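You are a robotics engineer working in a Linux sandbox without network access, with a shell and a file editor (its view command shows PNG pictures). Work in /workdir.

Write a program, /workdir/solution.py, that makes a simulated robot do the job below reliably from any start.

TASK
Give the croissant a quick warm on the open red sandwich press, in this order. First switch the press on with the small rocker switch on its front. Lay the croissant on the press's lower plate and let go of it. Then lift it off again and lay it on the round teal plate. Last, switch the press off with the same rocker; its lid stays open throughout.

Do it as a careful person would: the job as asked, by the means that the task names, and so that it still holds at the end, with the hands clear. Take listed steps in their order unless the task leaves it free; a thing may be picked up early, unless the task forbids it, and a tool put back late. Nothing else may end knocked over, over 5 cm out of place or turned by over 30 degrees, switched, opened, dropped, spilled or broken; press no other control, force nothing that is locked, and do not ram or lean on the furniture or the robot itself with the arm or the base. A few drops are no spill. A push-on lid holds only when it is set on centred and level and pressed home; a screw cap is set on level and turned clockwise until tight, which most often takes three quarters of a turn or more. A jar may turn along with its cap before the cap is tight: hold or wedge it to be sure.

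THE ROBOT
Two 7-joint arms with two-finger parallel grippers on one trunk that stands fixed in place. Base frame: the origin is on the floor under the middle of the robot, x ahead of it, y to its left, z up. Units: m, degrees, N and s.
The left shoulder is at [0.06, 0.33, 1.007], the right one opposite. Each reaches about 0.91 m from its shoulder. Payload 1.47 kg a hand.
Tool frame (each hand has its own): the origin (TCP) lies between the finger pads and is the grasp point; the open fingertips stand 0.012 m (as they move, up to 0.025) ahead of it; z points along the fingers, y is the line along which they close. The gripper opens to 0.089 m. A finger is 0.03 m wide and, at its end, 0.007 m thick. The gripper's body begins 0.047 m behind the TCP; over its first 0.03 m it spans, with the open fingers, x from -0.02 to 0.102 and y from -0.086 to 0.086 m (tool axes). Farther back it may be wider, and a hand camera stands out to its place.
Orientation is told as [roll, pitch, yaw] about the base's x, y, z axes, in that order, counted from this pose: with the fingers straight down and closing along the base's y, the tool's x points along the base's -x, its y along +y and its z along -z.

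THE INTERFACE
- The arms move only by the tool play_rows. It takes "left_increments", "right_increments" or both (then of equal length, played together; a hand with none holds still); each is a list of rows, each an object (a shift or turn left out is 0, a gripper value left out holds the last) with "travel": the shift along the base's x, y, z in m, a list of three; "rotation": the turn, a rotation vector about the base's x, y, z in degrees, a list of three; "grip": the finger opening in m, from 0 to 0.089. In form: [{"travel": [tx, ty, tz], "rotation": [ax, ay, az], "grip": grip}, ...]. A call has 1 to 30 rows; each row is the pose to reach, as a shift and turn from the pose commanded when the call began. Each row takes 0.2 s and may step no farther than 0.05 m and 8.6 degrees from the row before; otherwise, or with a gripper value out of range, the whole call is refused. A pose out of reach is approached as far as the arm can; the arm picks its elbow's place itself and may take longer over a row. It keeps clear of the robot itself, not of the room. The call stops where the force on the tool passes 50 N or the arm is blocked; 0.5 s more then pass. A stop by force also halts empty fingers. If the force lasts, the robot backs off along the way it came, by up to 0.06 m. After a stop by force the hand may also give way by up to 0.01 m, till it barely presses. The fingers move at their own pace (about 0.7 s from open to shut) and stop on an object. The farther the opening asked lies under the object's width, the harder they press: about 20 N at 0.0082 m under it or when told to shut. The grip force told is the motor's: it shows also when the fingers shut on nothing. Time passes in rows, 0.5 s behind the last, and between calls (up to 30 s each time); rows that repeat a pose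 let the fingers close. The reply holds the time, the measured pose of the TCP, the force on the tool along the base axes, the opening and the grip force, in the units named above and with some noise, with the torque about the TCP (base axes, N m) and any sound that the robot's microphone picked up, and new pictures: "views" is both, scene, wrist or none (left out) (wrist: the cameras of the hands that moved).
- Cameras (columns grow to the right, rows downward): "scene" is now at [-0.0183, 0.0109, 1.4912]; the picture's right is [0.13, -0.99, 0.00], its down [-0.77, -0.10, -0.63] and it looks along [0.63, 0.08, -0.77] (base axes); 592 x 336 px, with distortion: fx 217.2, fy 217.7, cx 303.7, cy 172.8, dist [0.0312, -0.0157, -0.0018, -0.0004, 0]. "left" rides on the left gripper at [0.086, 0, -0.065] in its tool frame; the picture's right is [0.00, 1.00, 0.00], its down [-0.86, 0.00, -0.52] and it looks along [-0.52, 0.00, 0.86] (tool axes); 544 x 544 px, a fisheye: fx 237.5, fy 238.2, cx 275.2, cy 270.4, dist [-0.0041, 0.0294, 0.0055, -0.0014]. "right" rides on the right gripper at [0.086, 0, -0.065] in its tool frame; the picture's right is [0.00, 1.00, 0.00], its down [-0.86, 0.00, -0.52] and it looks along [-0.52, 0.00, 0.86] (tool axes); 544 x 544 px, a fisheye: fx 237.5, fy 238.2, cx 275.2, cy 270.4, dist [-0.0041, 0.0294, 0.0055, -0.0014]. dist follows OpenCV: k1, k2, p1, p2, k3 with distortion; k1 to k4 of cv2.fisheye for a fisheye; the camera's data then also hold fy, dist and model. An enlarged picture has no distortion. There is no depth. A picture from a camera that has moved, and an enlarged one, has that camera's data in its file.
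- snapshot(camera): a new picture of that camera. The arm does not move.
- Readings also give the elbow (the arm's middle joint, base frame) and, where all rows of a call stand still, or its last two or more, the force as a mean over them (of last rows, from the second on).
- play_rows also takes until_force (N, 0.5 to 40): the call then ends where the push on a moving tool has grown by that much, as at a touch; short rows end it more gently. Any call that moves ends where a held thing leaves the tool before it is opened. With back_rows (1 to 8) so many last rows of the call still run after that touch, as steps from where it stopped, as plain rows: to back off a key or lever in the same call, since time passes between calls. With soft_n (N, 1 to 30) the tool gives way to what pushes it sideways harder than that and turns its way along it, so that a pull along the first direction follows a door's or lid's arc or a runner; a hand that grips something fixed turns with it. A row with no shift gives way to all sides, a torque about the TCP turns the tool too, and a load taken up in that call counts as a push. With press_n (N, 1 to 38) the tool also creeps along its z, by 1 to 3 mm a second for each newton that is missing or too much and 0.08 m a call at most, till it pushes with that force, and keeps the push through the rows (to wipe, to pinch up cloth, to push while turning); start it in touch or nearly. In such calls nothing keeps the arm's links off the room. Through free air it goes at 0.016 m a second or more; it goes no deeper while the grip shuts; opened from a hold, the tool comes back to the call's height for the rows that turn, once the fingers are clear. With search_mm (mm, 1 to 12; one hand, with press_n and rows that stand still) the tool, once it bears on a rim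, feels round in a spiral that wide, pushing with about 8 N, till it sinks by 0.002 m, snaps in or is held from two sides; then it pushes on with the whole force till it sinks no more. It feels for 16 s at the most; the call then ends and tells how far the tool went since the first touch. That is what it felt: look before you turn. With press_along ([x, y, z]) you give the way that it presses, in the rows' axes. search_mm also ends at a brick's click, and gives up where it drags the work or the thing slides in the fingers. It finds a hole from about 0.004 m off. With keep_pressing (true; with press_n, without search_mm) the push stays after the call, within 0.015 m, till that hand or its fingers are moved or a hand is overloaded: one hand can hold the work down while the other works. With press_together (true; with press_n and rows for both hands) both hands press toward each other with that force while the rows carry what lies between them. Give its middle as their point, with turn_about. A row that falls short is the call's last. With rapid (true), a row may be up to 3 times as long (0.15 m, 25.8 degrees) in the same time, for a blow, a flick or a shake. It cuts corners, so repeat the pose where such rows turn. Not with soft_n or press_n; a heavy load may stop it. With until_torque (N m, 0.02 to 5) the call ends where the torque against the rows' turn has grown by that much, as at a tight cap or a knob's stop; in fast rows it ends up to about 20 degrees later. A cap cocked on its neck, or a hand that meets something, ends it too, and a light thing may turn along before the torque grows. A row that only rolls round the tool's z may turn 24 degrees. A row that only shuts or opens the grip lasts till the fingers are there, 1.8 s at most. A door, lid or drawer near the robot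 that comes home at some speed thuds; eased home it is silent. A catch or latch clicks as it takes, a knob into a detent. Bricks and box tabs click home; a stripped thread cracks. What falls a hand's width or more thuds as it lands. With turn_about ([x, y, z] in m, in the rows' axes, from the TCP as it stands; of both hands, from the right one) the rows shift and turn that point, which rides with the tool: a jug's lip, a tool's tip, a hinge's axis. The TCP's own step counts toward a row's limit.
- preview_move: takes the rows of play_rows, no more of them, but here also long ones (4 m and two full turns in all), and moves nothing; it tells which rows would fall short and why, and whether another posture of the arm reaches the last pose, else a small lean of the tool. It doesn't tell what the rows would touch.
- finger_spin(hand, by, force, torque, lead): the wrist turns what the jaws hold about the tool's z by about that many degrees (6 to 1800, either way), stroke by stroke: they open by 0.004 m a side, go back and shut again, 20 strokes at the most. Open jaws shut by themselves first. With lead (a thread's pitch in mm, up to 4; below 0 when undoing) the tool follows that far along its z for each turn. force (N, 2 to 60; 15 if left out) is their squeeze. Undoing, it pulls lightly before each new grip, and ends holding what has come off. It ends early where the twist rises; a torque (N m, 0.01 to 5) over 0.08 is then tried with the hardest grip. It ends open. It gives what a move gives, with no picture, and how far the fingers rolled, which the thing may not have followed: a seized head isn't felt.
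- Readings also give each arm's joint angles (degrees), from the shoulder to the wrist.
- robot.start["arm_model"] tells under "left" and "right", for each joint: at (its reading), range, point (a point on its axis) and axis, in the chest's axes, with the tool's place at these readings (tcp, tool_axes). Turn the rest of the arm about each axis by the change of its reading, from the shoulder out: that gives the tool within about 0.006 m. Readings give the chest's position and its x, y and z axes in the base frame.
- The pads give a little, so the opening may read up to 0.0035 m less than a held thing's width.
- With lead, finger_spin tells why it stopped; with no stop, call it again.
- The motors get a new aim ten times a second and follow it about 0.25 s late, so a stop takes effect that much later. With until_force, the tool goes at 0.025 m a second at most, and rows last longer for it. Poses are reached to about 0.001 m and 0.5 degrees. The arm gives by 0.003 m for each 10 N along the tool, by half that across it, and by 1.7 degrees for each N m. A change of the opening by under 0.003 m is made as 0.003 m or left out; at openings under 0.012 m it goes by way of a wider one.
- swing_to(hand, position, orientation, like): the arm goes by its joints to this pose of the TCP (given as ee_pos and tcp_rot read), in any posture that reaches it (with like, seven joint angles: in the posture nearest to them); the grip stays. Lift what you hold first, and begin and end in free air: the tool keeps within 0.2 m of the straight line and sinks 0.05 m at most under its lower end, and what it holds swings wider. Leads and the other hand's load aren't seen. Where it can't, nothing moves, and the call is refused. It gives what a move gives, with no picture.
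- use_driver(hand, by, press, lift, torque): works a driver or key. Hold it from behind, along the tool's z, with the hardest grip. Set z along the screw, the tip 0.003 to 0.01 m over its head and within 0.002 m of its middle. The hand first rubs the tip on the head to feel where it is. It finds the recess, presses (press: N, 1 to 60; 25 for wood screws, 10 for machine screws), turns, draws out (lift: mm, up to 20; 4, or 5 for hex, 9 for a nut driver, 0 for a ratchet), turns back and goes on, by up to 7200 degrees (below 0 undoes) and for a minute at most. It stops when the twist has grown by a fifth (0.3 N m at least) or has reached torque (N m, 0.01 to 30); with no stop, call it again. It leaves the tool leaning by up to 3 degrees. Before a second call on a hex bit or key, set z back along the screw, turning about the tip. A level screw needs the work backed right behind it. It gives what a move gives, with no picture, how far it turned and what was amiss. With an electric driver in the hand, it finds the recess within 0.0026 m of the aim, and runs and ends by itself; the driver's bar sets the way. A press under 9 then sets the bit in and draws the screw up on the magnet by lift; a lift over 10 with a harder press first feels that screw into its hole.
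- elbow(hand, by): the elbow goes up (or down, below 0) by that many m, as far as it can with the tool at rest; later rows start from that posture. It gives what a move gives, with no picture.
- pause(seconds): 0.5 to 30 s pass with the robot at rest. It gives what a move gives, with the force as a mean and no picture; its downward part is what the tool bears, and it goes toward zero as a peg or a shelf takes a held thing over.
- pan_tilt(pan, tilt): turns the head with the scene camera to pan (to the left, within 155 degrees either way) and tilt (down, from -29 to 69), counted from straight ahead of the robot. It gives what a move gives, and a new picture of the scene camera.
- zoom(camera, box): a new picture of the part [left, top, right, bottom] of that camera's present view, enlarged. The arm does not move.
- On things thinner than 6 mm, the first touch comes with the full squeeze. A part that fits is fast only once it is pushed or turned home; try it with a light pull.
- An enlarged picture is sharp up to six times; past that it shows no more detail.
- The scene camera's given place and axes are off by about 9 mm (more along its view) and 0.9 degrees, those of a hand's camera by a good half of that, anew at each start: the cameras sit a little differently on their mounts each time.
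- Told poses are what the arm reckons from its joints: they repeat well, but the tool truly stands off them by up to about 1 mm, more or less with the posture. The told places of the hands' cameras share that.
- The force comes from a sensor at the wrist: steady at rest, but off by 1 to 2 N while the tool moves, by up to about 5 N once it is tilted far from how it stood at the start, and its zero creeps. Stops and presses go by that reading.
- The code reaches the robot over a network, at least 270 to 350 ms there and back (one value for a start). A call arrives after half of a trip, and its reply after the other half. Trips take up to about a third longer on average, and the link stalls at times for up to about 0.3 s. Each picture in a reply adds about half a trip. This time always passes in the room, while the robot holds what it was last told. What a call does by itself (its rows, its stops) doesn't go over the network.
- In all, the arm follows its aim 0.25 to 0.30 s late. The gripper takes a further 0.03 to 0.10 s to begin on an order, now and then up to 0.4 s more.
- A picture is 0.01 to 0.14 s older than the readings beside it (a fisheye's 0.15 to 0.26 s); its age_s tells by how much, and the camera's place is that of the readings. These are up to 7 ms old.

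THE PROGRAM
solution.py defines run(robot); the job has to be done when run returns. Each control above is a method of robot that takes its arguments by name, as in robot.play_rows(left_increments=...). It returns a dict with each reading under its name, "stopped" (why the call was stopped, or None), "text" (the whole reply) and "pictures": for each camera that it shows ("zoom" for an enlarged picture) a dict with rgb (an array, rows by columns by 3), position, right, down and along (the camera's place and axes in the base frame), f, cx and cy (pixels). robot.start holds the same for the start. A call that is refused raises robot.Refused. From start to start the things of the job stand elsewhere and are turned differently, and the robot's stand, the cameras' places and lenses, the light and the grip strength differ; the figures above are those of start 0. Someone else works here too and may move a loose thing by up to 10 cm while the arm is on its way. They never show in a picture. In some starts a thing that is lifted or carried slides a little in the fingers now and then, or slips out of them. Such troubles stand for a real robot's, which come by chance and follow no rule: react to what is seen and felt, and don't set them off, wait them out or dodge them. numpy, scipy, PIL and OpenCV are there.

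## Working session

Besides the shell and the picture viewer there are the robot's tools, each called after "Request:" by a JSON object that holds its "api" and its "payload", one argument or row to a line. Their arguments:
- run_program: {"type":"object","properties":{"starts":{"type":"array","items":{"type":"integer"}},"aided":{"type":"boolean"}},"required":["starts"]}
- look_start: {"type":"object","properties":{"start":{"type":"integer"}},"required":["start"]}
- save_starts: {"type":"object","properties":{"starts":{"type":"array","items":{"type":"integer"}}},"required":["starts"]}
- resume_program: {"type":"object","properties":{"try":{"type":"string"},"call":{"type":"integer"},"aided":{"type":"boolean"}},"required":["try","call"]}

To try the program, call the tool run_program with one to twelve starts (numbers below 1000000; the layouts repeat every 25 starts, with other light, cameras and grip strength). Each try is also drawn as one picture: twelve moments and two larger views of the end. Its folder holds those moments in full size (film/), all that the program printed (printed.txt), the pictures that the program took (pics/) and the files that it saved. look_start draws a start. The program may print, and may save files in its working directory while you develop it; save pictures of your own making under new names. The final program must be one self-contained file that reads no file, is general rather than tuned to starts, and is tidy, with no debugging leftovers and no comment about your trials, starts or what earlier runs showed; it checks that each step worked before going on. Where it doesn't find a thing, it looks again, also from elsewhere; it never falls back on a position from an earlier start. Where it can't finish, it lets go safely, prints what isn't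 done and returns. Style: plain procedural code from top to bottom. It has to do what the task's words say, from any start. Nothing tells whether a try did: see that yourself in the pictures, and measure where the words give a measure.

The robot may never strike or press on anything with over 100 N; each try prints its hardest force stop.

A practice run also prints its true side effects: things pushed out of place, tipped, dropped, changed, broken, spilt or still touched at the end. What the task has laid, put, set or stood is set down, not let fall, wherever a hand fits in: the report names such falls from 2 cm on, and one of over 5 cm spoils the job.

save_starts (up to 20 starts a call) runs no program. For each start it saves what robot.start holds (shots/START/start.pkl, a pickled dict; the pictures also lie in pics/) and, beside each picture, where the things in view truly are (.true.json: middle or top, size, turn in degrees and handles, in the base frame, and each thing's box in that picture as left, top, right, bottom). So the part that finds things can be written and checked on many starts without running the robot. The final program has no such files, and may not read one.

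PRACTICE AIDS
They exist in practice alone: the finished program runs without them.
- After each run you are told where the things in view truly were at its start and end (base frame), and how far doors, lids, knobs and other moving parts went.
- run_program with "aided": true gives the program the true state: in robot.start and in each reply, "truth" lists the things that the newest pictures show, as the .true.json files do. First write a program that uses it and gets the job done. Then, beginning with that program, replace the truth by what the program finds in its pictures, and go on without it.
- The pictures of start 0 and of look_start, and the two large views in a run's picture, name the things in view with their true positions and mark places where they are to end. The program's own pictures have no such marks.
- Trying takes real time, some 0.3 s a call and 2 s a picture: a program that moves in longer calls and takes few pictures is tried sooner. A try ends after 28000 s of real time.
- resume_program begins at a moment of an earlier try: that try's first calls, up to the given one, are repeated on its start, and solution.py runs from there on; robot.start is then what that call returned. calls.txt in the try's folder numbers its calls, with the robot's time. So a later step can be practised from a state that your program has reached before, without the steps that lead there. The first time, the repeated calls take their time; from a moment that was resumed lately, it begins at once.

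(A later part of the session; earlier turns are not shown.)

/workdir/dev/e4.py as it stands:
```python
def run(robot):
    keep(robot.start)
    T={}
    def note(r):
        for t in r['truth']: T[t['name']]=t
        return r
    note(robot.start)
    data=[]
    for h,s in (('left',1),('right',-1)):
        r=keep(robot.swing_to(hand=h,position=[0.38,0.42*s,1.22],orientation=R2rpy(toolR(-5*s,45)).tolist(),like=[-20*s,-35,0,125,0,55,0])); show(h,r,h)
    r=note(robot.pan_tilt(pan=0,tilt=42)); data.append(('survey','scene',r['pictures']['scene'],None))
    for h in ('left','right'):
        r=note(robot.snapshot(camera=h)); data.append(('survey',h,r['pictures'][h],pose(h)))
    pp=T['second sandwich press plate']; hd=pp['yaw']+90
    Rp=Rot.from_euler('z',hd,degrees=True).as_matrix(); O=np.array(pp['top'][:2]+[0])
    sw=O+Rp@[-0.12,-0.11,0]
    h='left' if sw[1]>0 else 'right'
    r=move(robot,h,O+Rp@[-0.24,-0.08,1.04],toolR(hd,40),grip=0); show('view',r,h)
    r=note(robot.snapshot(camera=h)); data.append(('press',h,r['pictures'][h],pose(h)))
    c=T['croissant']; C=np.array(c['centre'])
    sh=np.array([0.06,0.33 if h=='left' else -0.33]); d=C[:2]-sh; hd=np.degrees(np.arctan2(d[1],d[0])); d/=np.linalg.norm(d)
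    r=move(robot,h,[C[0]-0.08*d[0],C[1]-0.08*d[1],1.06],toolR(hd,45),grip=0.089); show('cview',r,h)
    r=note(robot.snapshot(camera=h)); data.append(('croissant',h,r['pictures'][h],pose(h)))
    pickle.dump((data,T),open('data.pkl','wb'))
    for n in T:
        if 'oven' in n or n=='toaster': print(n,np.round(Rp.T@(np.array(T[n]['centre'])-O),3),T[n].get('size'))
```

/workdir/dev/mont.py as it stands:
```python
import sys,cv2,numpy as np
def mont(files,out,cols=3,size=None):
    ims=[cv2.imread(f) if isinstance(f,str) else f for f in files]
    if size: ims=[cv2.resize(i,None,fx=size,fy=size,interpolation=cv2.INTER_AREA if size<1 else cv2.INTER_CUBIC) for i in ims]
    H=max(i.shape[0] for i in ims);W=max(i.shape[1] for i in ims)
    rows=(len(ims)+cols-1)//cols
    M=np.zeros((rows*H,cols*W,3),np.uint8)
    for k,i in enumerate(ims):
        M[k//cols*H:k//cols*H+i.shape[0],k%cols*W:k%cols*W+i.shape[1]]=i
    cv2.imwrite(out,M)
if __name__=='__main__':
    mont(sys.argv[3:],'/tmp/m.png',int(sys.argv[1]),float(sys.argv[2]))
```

View /tmp/m.png

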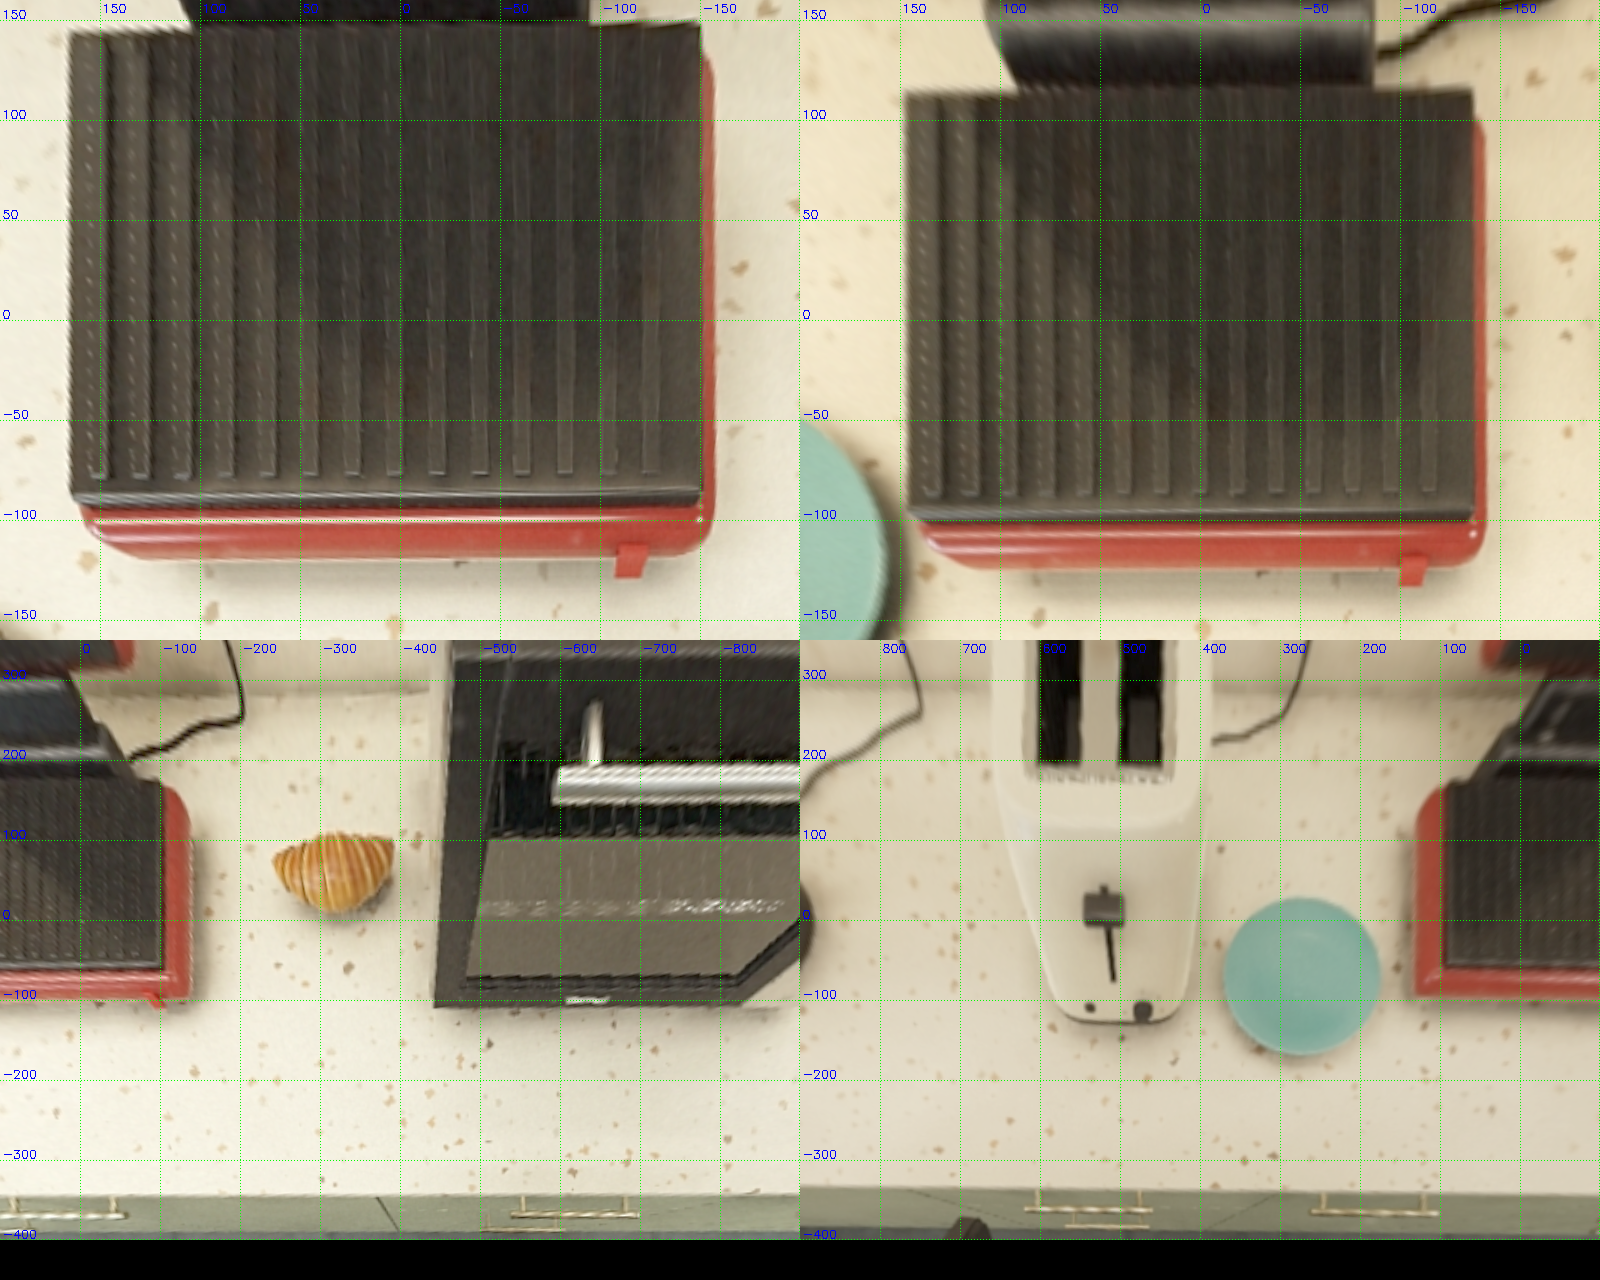

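```bash
cd /workdir/dev; cat > p1_head.py <<'E'
"""Warm the croissant on the open sandwich press and lay it on the teal plate.

Lengths are in metres and angles in degrees. A pose is a pair (position, axes) in the base frame.
The press's own frame has its origin under the middle of the lower plate, u towards the hinge,
v to the left and the height z of the base frame.
"""
import itertools

import cv2
import numpy as np
from scipy.ndimage import map_coordinates
from scipy.optimize import least_squares
from scipy.spatial.transform import Rotation

E
cat > p2_see.py <<'E'
WORKTOP = 0.9
UP = np.array([0.0, 0.0, 1.0])
HANDS = {'left': 1, 'right': -1}

# The sandwich press, in its own frame.
GRILL_HALF = (0.102, 0.14)
GRILL_TOP = WORKTOP + 0.058
PRESS_FRONT = -0.1145
ROCKER_FACE = -0.123
ROCKER_MIDDLE = WORKTOP + 0.028
ROCKER_LEVER = 0.007

PLATE_RADIUS = 0.095
PLATE_WELL = WORKTOP + 0.009
PLATE_RIM = WORKTOP + 0.016

# The croissant is modelled as a slightly bent chain of balls.
CROISSANT_HALF_HEIGHT = 0.027
CHAIN_ALONG = np.linspace(-0.063, 0.063, 15)
CHAIN_RADIUS = 0.030 - 0.0225 * np.abs(CHAIN_ALONG / 0.063) ** 1.5
CHAIN_BEND = 0.015 * (CHAIN_ALONG / 0.063) ** 2


# ---------------------------------------------------------------- geometry

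def turn(axes, degrees):
    return Rotation.from_euler(axes, degrees, degrees=True).as_matrix()


def heading_of(vector):
    return np.degrees(np.arctan2(vector[1], vector[0]))


def wrap(degrees, period=360):
    return (degrees + period / 2) % period - period / 2


def tool_axes(heading, tilt):
    """The fingers lean from straight down towards the heading, with the camera on top."""
    return turn('ZY', [heading, -tilt]) @ np.diag([1.0, -1.0, -1.0])


def to_base(frame, points):
    return frame[0] + np.asarray(points, float) @ frame[1].T


def to_frame(frame, points):
    return (np.asarray(points, float) - frame[0]) @ frame[1]


def grid(*axes):
    return np.stack(np.meshgrid(*axes, indexing='ij'), -1).reshape(-1, len(axes)).astype(float)


# ---------------------------------------------------------------- pictures

def project(pic, points):
    """Columns and rows at which points of the base frame show; negative where they are out of view."""
    offset = np.asarray(points, float) - pic['position']
    x, y, z = offset @ pic['right'], offset @ pic['down'], offset @ pic['along']
    k = pic['dist']
    radius = np.hypot(x, y) + 1e-9
    angle = np.arctan2(radius, z)
    if pic['model'] == 'fisheye':
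        bent = angle * (1 + k[0] * angle ** 2 + k[1] * angle ** 4 + k[2] * angle ** 6 + k[3] * angle ** 8)
        a, b = x * bent / radius, y * bent / radius
        seen = bent * pic['f'] < 0.485 * pic['rgb'].shape[1]
    else:
        seen = angle < 1.05
        a, b = x / np.where(seen, z, 1), y / np.where(seen, z, 1)
        r2 = a * a + b * b
        gain = 1 + k[0] * r2 + k[1] * r2 ** 2 + k[4] * r2 ** 3
        a, b = (a * gain + 2 * k[2] * a * b + k[3] * (r2 + 2 * a * a),
                b * gain + 2 * k[3] * a * b + k[2] * (r2 + 2 * b * b))
    return np.where(seen, pic['cx'] + pic['f'] * a, -9), np.where(seen, pic['cy'] + pic['fy'] * b, -9)


def sight_lines(pic, pixels):
    """Unit vectors of the base frame through pixels given as (column, row)."""
    lens = np.array([[pic['f'], 0, pic['cx']], [0, pic['fy'], pic['cy']], [0, 0, 1]])
    undo = cv2.fisheye.undistortPoints if pic['model'] == 'fisheye' else cv2.undistortPoints
    flat = undo(np.asarray(pixels, float).reshape(-1, 1, 2), lens, np.asarray(pic['dist'], float))[:, 0]
    lines = flat[:, :1] * pic['right'] + flat[:, 1:] * pic['down'] + pic['along']
    return lines / np.linalg.norm(lines, axis=1, keepdims=True)


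def on_level(pic, pixels, height):
    """Where the pixels lie if they are at this height."""
    lines = sight_lines(pic, pixels)
    return pic['position'] + lines * (height - pic['position'][2]) / np.minimum(lines[:, 2:], -0.05)


def sample(pic, layer, points, unseen=0.0):
    """The values of one of the picture's layers at points of the base frame."""
    columns, rows = project(pic, points)
    return map_coordinates(pic[layer], [rows, columns], order=1, cval=unseen)


def with_colours(picture):
    """The picture with layers for the colours that matter, taken relative to its own white."""
    rgb = cv2.GaussianBlur(picture['rgb'].astype(np.float32), (0, 0), 0.7)
    spots = rgb[::4, ::4].reshape(-1, 3)
    paleness = spots.min(axis=1)
    low, high = np.percentile(paleness, [78, 95])
    white = np.median(spots[(paleness >= low) & (paleness <= high)], axis=0)
    hue, saturation, value = cv2.split(cv2.cvtColor(rgb / np.maximum(white, 1), cv2.COLOR_RGB2HSV))
    layers = {
        'value': value,
        'saturation': saturation,
        'dark': np.clip((0.58 - value) / 0.22, 0, 1) * np.clip((0.75 - saturation * (value > 0.25)) / 0.3, 0, 1),
        'red': ((hue < 12) | (hue > 330)) & (saturation > 0.42) & (value > 0.25),
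        'crust': (hue > 13) & (hue < 52) & (saturation > 0.43) & (value > 0.25),
        'teal': (hue > 145) & (hue < 203) & (saturation > 0.13) & (value > 0.4),
        'pale': (saturation < 0.3) & (value > 0.68),
    }
    return {**picture, **{name: layer.astype(np.float32) for name, layer in layers.items()}}


def outlines(pic, layer, least_area):
    """The outlines of the largest patches of one colour, as pixels."""
    mask = pic[layer].astype(np.uint8)
    mask = cv2.morphologyEx(mask, cv2.MORPH_OPEN, np.ones((3, 3), np.uint8))
    mask = cv2.morphologyEx(mask, cv2.MORPH_CLOSE, np.ones((5, 5), np.uint8))
    found = sorted(cv2.findContours(mask, cv2.RETR_EXTERNAL, cv2.CHAIN_APPROX_NONE)[0], key=cv2.contourArea)
    return [outline[:, 0] for outline in found[::-1][:5] if cv2.contourArea(outline) >= least_area]


# ---------------------------------------------------------------- finding things

def press_match(pic, guesses, gap):
    """How well each guess (x, y, heading) explains a black plate with a red front and a black lid."""
    depth, width = GRILL_HALF
    front = grid([-depth], np.linspace(-0.125, 0.125, 12), [GRILL_TOP - 0.009])
    back = grid([depth], [-0.13, -0.115, 0.115, 0.13], [GRILL_TOP - 0.003])
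    left = grid(np.linspace(-0.08, 0.09, 6), [width], [GRILL_TOP - 0.005])
    edge = np.vstack([front, back, left, left * [1, -1, 1]])
    outward = gap * np.repeat([[-1, 0, 0], [1, 0, 0], [0, 1, 0], [0, -1, 0]], [12, 4, 6, 6], axis=0)
    face = grid([PRESS_FRONT], np.linspace(-0.12, 0.12, 12), [ROCKER_MIDDLE + 0.004])
    plate = grid([-0.06, 0, 0.06], [-0.1, 0, 0.1], [GRILL_TOP])
    lid = grid([0.145], [-0.09, 0, 0.09], [GRILL_TOP + 0.08, GRILL_TOP + 0.12])
    axes = turn('z', guesses[:, 2:]).transpose(0, 2, 1)
    origins = guesses[:, None] * [1, 1, 0]

    def mean(layer, points, unseen=0.0):
        return sample(pic, layer, origins + points @ axes, unseen).mean(axis=1)

    return (0.45 * (mean('dark', edge - outward) - mean('dark', edge + outward, 1.0))
            + 0.3 * (mean('red', face) - mean('red', face - [0.025, 0, 0]))
            + 0.15 * mean('dark', plate) + 0.1 * mean('dark', lid))


def find_press(pic):
    """The press's frame and how well it fits (at most 1), or None."""
    rows, columns = np.nonzero(pic['red'])
    if len(rows) < 30:
        return None
    pixels = np.stack([columns, rows], axis=1)[::max(1, len(rows) // 120)]
    guesses = np.array([[*(spot - turn('z', heading) @ [PRESS_FRONT, v, 0])[:2], heading]
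                        for heading in range(-80, 81, 10) for v in (-0.09, -0.03, 0.03, 0.09)
                        for spot in on_level(pic, pixels, ROCKER_MIDDLE)])
    best = guesses[np.argmax(press_match(pic, guesses, 0.025))]
    steps = grid(*[np.arange(-3, 4)] * 3) * [1, 1, 350]
    for step, gap in ((0.008, 0.02), (0.004, 0.012), (0.002, 0.007), (0.001, 0.004), (0.0005, 0.003)):
        guesses = best + steps * step
        match = press_match(pic, guesses, gap)
        best = guesses[match > match.max() - 0.004].mean(axis=0)
    fit = press_match(pic, best[None], 0.012)[0]
    return {'frame': (best * [1, 1, 0], turn('z', best[2])), 'fit': fit} if fit > 0.6 else None


def find_rocker(pic, press):
    """The rocker is the red bump that stands out of the press's front: its v, or None."""
    us, vs = np.arange(-0.15, -0.09, 0.0005), np.arange(-0.135, 0.135, 0.0005)
    red = sample(pic, 'red', to_base(press, grid(us, vs, [ROCKER_MIDDLE]))).reshape(len(us), -1) > 0.5
    front = np.where(red.any(axis=0), us[red.argmax(axis=0)], us[-1])
    bump = [min(np.median(front[i - 26:i - 17]), np.median(front[i + 18:i + 27])) - np.median(front[i - 9:i + 10])
            for i in range(26, len(vs) - 26)]
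    if max(bump) < 0.0025:
        return None
    i = 26 + int(np.argmax(bump))
    near = slice(i - 26, i + 27)
    return vs[near][front[near] < front[i] + 0.5 * max(bump)].mean()


def finger_offset(pic, pose):
    """How far to the side the hand camera shows the shut fingers from where they are."""
    ys = np.arange(-0.025, 0.025, 0.00025)
    dark = sample(pic, 'dark', to_base(pose, grid([0.015], ys, np.linspace(0.014, 0.019, 4))))
    width = np.convolve(dark.reshape(len(ys), -1).mean(axis=1) - 0.5, np.ones(56), 'same')
    return pose[1][:, 1] * np.clip(ys[width > width.max() - 1].mean(), -0.01, 0.01)


def lamp_lit(pic, press, rocker):
    """Whether the pilot lamp beside the rocker glows."""
    spots = grid(np.arange(-0.128, -0.106, 0.001), rocker + np.arange(0.012, 0.034, 0.001), [ROCKER_MIDDLE])
    return sample(pic, 'value', to_base(press, spots))


def find_plate(pic):
    """The middle of the teal plate's well and how much of its rim shows, or None."""
    found = []
    for outline in outlines(pic, 'teal', 80):
        rim = on_level(pic, outline[::max(1, len(outline) // 200)], PLATE_RIM)[:, :2]
        guesses = rim.mean(axis=0) + grid(*[np.arange(-0.09, 0.09, 0.005)] * 2)
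        misses = np.linalg.norm(rim - guesses[:, None], axis=2) - PLATE_RADIUS
        guess = guesses[np.argmin(np.clip(np.abs(misses), 0, 0.01).sum(axis=1))]
        fit = least_squares(lambda c: np.linalg.norm(rim - c, axis=1) - PLATE_RADIUS, guess,
                            loss='cauchy', f_scale=0.003)
        on_rim = rim[np.abs(fit.fun) < 0.008] - fit.x
        arc = len(set(heading_of(on_rim.T) // 15)) / 24
        if arc > 0.35 and np.mean(fit.fun > 0.015) < 0.05:
            found.append({'middle': np.array([*fit.x, PLATE_WELL]), 'fit': arc})
    return max(found, key=lambda plate: plate['fit'], default=None)


def chain_gaps(shape, origin, lines):
    """How far each sight line passes outside a croissant (x, y, z, heading, dip, bend)."""
    along = turn('ZY', shape[3:5])
    balls = shape[:3] + np.outer(CHAIN_ALONG, along[:, 0]) + np.outer(shape[5] * CHAIN_BEND, along[:, 1]) - origin
    apart = np.sqrt(np.maximum((balls ** 2).sum(axis=1) - (lines @ balls.T) ** 2, 0))
    return (apart - CHAIN_RADIUS).min(axis=1)
E
cat > t_fit.py <<'E'
exec(open('p1_head.py').read()+open('p2_see.py').read())
import pickle,glob,time
from mont import mont
S=[]
for f in sorted(glob.glob('../runs/007*/data.pkl')):
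    data,T=pickle.load(open(f,'rb'))
    pp=T['second sandwich press plate']; tf=(np.array(pp['top'][:2]+[0.]),turn('z',pp['yaw']+90))
    o=f[-12:-9]
    for kind,cam,p,pose in data:
        pic=with_colours(p); t0=time.time()
        r=find_press(pic) if kind!='croissant' else None
        if r: o+=' | %s %.0f,%.0f,%.1f (%.2f)'%(cam[0],*to_frame(tf,r['frame'][0])[:2]*1000,heading_of(r['frame'][1][:,0])-pp['yaw']-90,r['fit'])
        q=find_plate(pic)
        if q: o+=' pl %.0f,%.0f (%.2f)'%(*(q['middle']-T['teal plate']['centre'])[:2]*1000,q['fit'])
        if kind=='press':
            v=find_rocker(pic,r['frame']); off=finger_offset(pic,pose)
            w=to_frame(tf,to_base(r['frame'],[ROCKER_FACE,v,0])); o+=' ROCK %.1f -> %.1f'%(w[1]*1000+110,to_frame(tf,to_base(r['frame'],[ROCKER_FACE,v,0])-off)[1]*1000+110)
        if kind=='croissant':
            ol=outlines(pic,'crust',50)
            c=T['croissant']; u,v=project(pic,np.array(c['centre']))
            ol=[a for a in ol if cv2.pointPolygonTest(a[:,None],(float(u),float(v)),False)>0][0]
            S.append((pic['position'],sight_lines(pic,ol[::3]),c))
    print(o)
def model(g):
    global CHAIN_ALONG,CHAIN_RADIUS,CHAIN_BEND
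    CHAIN_ALONG=np.linspace(-g[0],g[0],15); CHAIN_RADIUS=g[1]-g[2]*np.abs(CHAIN_ALONG/g[0])**g[3]; CHAIN_BEND=g[4]*(CHAIN_ALONG/g[0])**2
for sg in (1,-1):
    def res(x):
        model(x[:5]); return np.concatenate([chain_gaps(np.array([*x[5+3*i:7+3*i],0.927,x[7+3*i],0,sg]),o,l) for i,(o,l,c) in enumerate(S)])
    x0=[0.063,0.03,0.0225,1.5,0.015]+sum([[*c['centre'][:2],c['yaw']] for o,l,c in S],[])
    r=least_squares(res,x0,x_scale='jac'); print(sg,r.x[:5].round(4),np.sqrt(np.mean(r.fun**2)))
    for i,(o,l,c) in enumerate(S): print(((r.x[5+3*i:7+3*i]-c['centre'][:2])@turn('z',c['yaw'])[:2,:2]*1000).round(1),round(r.x[7+3*i]-c['yaw'],1),end='; ')
    print()
E
python3 t_fit.py
```

```text
100 | s -9,2,-0.2 (0.99) pl -4,3 (1.00) | l 7,0,0.3 (1.00) pl 3,1 (1.00) | r -1,16,0.3 (0.98) pl -4,20 (1.00) | r -0,11,0.3 (0.90) pl -3,13 (1.00) ROCK 8.5 -> 1.9 pl -5,11 (0.79)
104 | s -10,3,-0.3 (0.98) pl -7,2 (1.00) | l -2,4,-0.2 (0.96) pl -3,2 (1.00) | r -8,-1,0.1 (0.92) pl -14,-8 (1.00) | r -2,7,-0.3 (0.74) pl -8,-8 (1.00) ROCK 2.1 -> 3.9 pl -4,-6 (0.58)
105 | s -10,14,0.8 (1.00) pl -20,-2 (1.00) | l -4,-8,0.8 (0.99) pl 0,-12 (1.00) | l -1,-3,-0.1 (0.87) pl 4,-17 (1.00) ROCK -5.8 -> 1.6
113 | s -18,34,1.1 (0.93) pl -20,17 (1.00) | l 25,-13,0.3 (0.98) pl 15,-6 (1.00) | r -4,-5,0.5 (0.99) pl -5,-8 (1.00) | r -3,-3,0.4 (0.90) pl -4,-3 (1.00) ROCK -4.4 -> 1.5
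117 | s -13,12,0.5 (1.00) pl -20,11 (1.00) | l -1,-0,-0.8 (0.95) pl 2,1 (1.00) | r -12,2,0.1 (0.96) pl -20,-5 (0.96) | r -6,3,-0.5 (0.88) pl -9,0 (1.00) ROCK 1.7 -> -6.6 pl -14,-4 (1.00)
119 | s 4,16,-0.7 (0.97) pl 11,9 (1.00) | l -8,7,-0.1 (0.98) pl -6,3 (1.00) | r 8,7,0.2 (1.00) pl 5,11 (1.00) | r 5,4,0.3 (0.90) pl 2,11 (1.00) ROCK 1.3 -> 1.7
122 | s -4,12,-0.4 (0.99) pl 1,11 (1.00) | l 2,7,0.3 (1.00) pl 1,4 (1.00) | r 8,5,-0.1 (0.97) pl 5,6 (1.00) | r 6,-0,0.4 (0.86) pl 4,6 (1.00) ROCK -2.2 -> -0.7 pl 8,8 (1.00)
123 | s -12,10,-0.0 (0.95) pl -10,-1 (1.00) | l -2,4,-1.3 (0.98) pl 2,1 (1.00) | r -2,3,1.0 (1.00) pl -6,4 (1.00) | r -0,2,0.5 (0.90) pl -4,5 (1.00) ROCK 0.2 -> 2.9
1 [0.058  0.0318 0.0192 1.4401 0.0166] 0.0014572777843392729
[-7.   2.4] -0.7; [0.8 1.4] 1.1; [-7.1 -1.9] 1.1; [ 2.2 -3.6] 0.2; [ 2.  -5.7] -0.4; [-2.9 -2.8] -0.1; [-4.  -3.8] 0.3; [-0.9 -0.2] 0.3; 
-1 [ 0.0718  0.0314  0.0282  1.6586 -0.026 ] 0.0015100042259827914
[-6.9  2.3] -0.6; [0.9 1.4] 1.2; [-7. -2.] 1.1; [ 2.2 -3.7] 0.2; [ 1.5 -5.7] -0.8; [-3.3 -3. ] -0.2; [-3.8 -3.9] 0.5; [-0.9 -0.3] 0.3; 
```

```bash
cd /workdir/dev; python3 - <<'E'
s=open('p2_see.py').read()
a=s.index('def finger_offset'); b=s.index('def lamp_lit')
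s=s[:a]+'''def camera_shift(pic, pose):
    """How far a hand camera sits from its told place (tool axes), by the outline of its open fingers."""
    inner, outer, tip = 0.0445, 0.0515, 0.0125
    edge = np.vstack([grid(np.linspace(-0.01, 0.01, 5), [inner], [tip]),
                      grid([0.0138], [0.047, 0.048, 0.049, 0.05], [tip - 0.0012]),
                      grid([0.015], [outer], np.linspace(0.003, 0.008, 3)),
                      grid([-0.015], [inner], np.linspace(-0.018, 0.006, 5))])
    outward = np.repeat([[0, -0.5, 0.7], [0.7, 0, 0.7], [0, 1, 0], [-0.7, -0.7, 0]], [5, 4, 3, 5], axis=0)
    edge, outward = (np.vstack([one, one * [1, -1, 1]]) for one in (edge, outward))
    best = np.zeros(3)
    for step, gap in ((0.002, 0.003), (0.0007, 0.0015), (0.0003, 0.001)):
        shifts = best + step * grid(*[np.arange(-6, 7)] * 3)
        inside, outside = (sample(pic, 'dark', to_base(pose, edge + side * gap * outward - shifts[:, None]))
                           for side in (-1, 1))
        match = (inside - outside).mean(axis=1)
        best = shifts[match > match.max() - 0.01].mean(axis=0)
    return {'shift': best, 'fit': match.max()}


'''+s[b:]
s=s.replace('''CHAIN_ALONG = np.linspace(-0.063, 0.063, 15)
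CHAIN_RADIUS = 0.030 - 0.0225 * np.abs(CHAIN_ALONG / 0.063) ** 1.5
CHAIN_BEND = 0.015 * (CHAIN_ALONG / 0.063) ** 2''','''CHAIN_ALONG = np.linspace(-0.058, 0.058, 15)
CHAIN_RADIUS = 0.0318 - 0.0192 * np.abs(CHAIN_ALONG / 0.058) ** 1.44
CHAIN_BEND = 0.0166 * (CHAIN_ALONG / 0.058) ** 2''')
open('p2_see.py','w').write(s)
E
cat > t_cal.py <<'E'
exec(open('p1_head.py').read()+open('p2_see.py').read())
import pickle,glob,time
from mont import mont
ims=[];S=[]
for f in sorted(glob.glob('../runs/007*/data.pkl')):
    data,T=pickle.load(open(f,'rb'))
    pp=T['second sandwich press plate']; tf=(np.array(pp['top'][:2]+[0.]),turn('z',pp['yaw']+90))
    _,cam,p,pose=data[4]; pic=with_colours(p); c=camera_shift(pic,pose)
    pic['position']=pic['position']+pose[1]@c['shift']
    im=cv2.resize(p['rgb'][290:450,100:450,::-1],None,fx=2.5,fy=2.5,interpolation=cv2.INTER_CUBIC)
    im=(255*(im/255.)**0.6).astype(np.uint8)
    for sg in (1,-1):
        for P in [grid(np.linspace(-.015,.015,12),[sg*.0445,sg*.0515],[.0125]),grid([-.015,.015],[sg*.0445,sg*.0515],np.linspace(-.025,.0125,14))]:
            for u,v in zip(*project(pic,to_base(pose,P))): cv2.circle(im,(int((u+.5-100)*2.5),int((v+.5-290)*2.5)),1,(0,0,255),-1)
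    ims.append(im)
    _,cam,p2,pose2=data[3]; pic2=with_colours(p2); pic2['position']=pic2['position']+pose2[1]@c['shift']
    r=find_press(pic2); v=find_rocker(pic2,r['frame']); w=to_frame(tf,to_base(r['frame'],[ROCKER_FACE,v,0]))
    cr=T['croissant']; u,v=project(pic,np.array(cr['centre']))
    ol=[a for a in outlines(pic,'crust',50) if cv2.pointPolygonTest(a[:,None],(float(u),float(v)),False)>0][0]
    L=sight_lines(pic,ol[::3]); S.append((pic['position'],L,cr))
    g=least_squares(lambda x:chain_gaps(np.array([*x[:4],0,1]),pic['position'],L),[*cr['centre'],cr['yaw']],x_scale=[1,1,1,1000]).x
    g2=least_squares(lambda x:chain_gaps(np.array([*x[:2],0.927,x[2],0,1]),pic['position'],L),[*cr['centre'][:2],cr['yaw']],x_scale=[1,1,1000]).x
    print(f[-12:-9],(c['shift']*1000).round(1),round(c['fit'],2),'press',(to_frame(tf,r['frame'][0])[:2]*1000).round(1),'rocker',round(w[1]*1000+110,1),'cr',((g[:3]-cr['centre'])*1000).round(1),((g2[:2]-cr['centre'][:2])*1000).round(1),((g2[:2]-cr['centre'][:2])@turn('z',cr['yaw'])[:2,:2]*1000).round(1))
mont(ims[:4],'/tmp/m.png',2)
E
python3 t_cal.py
```

```text
100 [-1.8  6.1  3.9] 0.68 press [-1.2  4.6] rocker 2.7 cr [ 2.   1.7 -7.7] [0.4 0.8] [-0.5  0.7]
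104 [ 0.2 -2.5 -4.1] 0.71 press [-3.1 -2.2] rocker 4.0 cr [-1.   3.8 -2.4] [-1.5  3.8] [-1.5  3.8]
105 [ 0.3 -6.7 -2.3] 0.83 press [-1.9  3.2] rocker 0.4 cr [ 2.2 -0.9 -3.4] [ 1.3 -0.6] [-0.4 -1.4]
113 [-1.4 -6.1  8.5] 0.98 press [-2.7  4.7] rocker 2.8 cr [ 0.6  3.5 -2.8] [-0.1  3.5] [-3.5  0.4]
117 [0.8 1.3 6.3] 0.77 press [-3.4  3.4] rocker 1.2 cr [-0.1 -0.6 -7.3] [-1.6 -1. ] [ 1.4 -1.3]
119 [-6.2 -0.2  7.1] 0.92 press [-1.   3.3] rocker 2.5 cr [ 2.5  1.7 -2.5] [1.9 1.6] [-1.2 -2.1]
122 [-6.5 -2.1  7.5] 0.8 press [-0.7  2.5] rocker 1.2 cr [ 3.3 -0.8 -4.3] [ 2.2 -1.1] [-1.8 -1.7]
123 [-2.  -2.3  5. ] 0.82 press [-2.6  5.8] rocker 3.1 cr [ 2.7  0.6 -3.9] [1.7 0.8] [ 0.8 -1.7]
```

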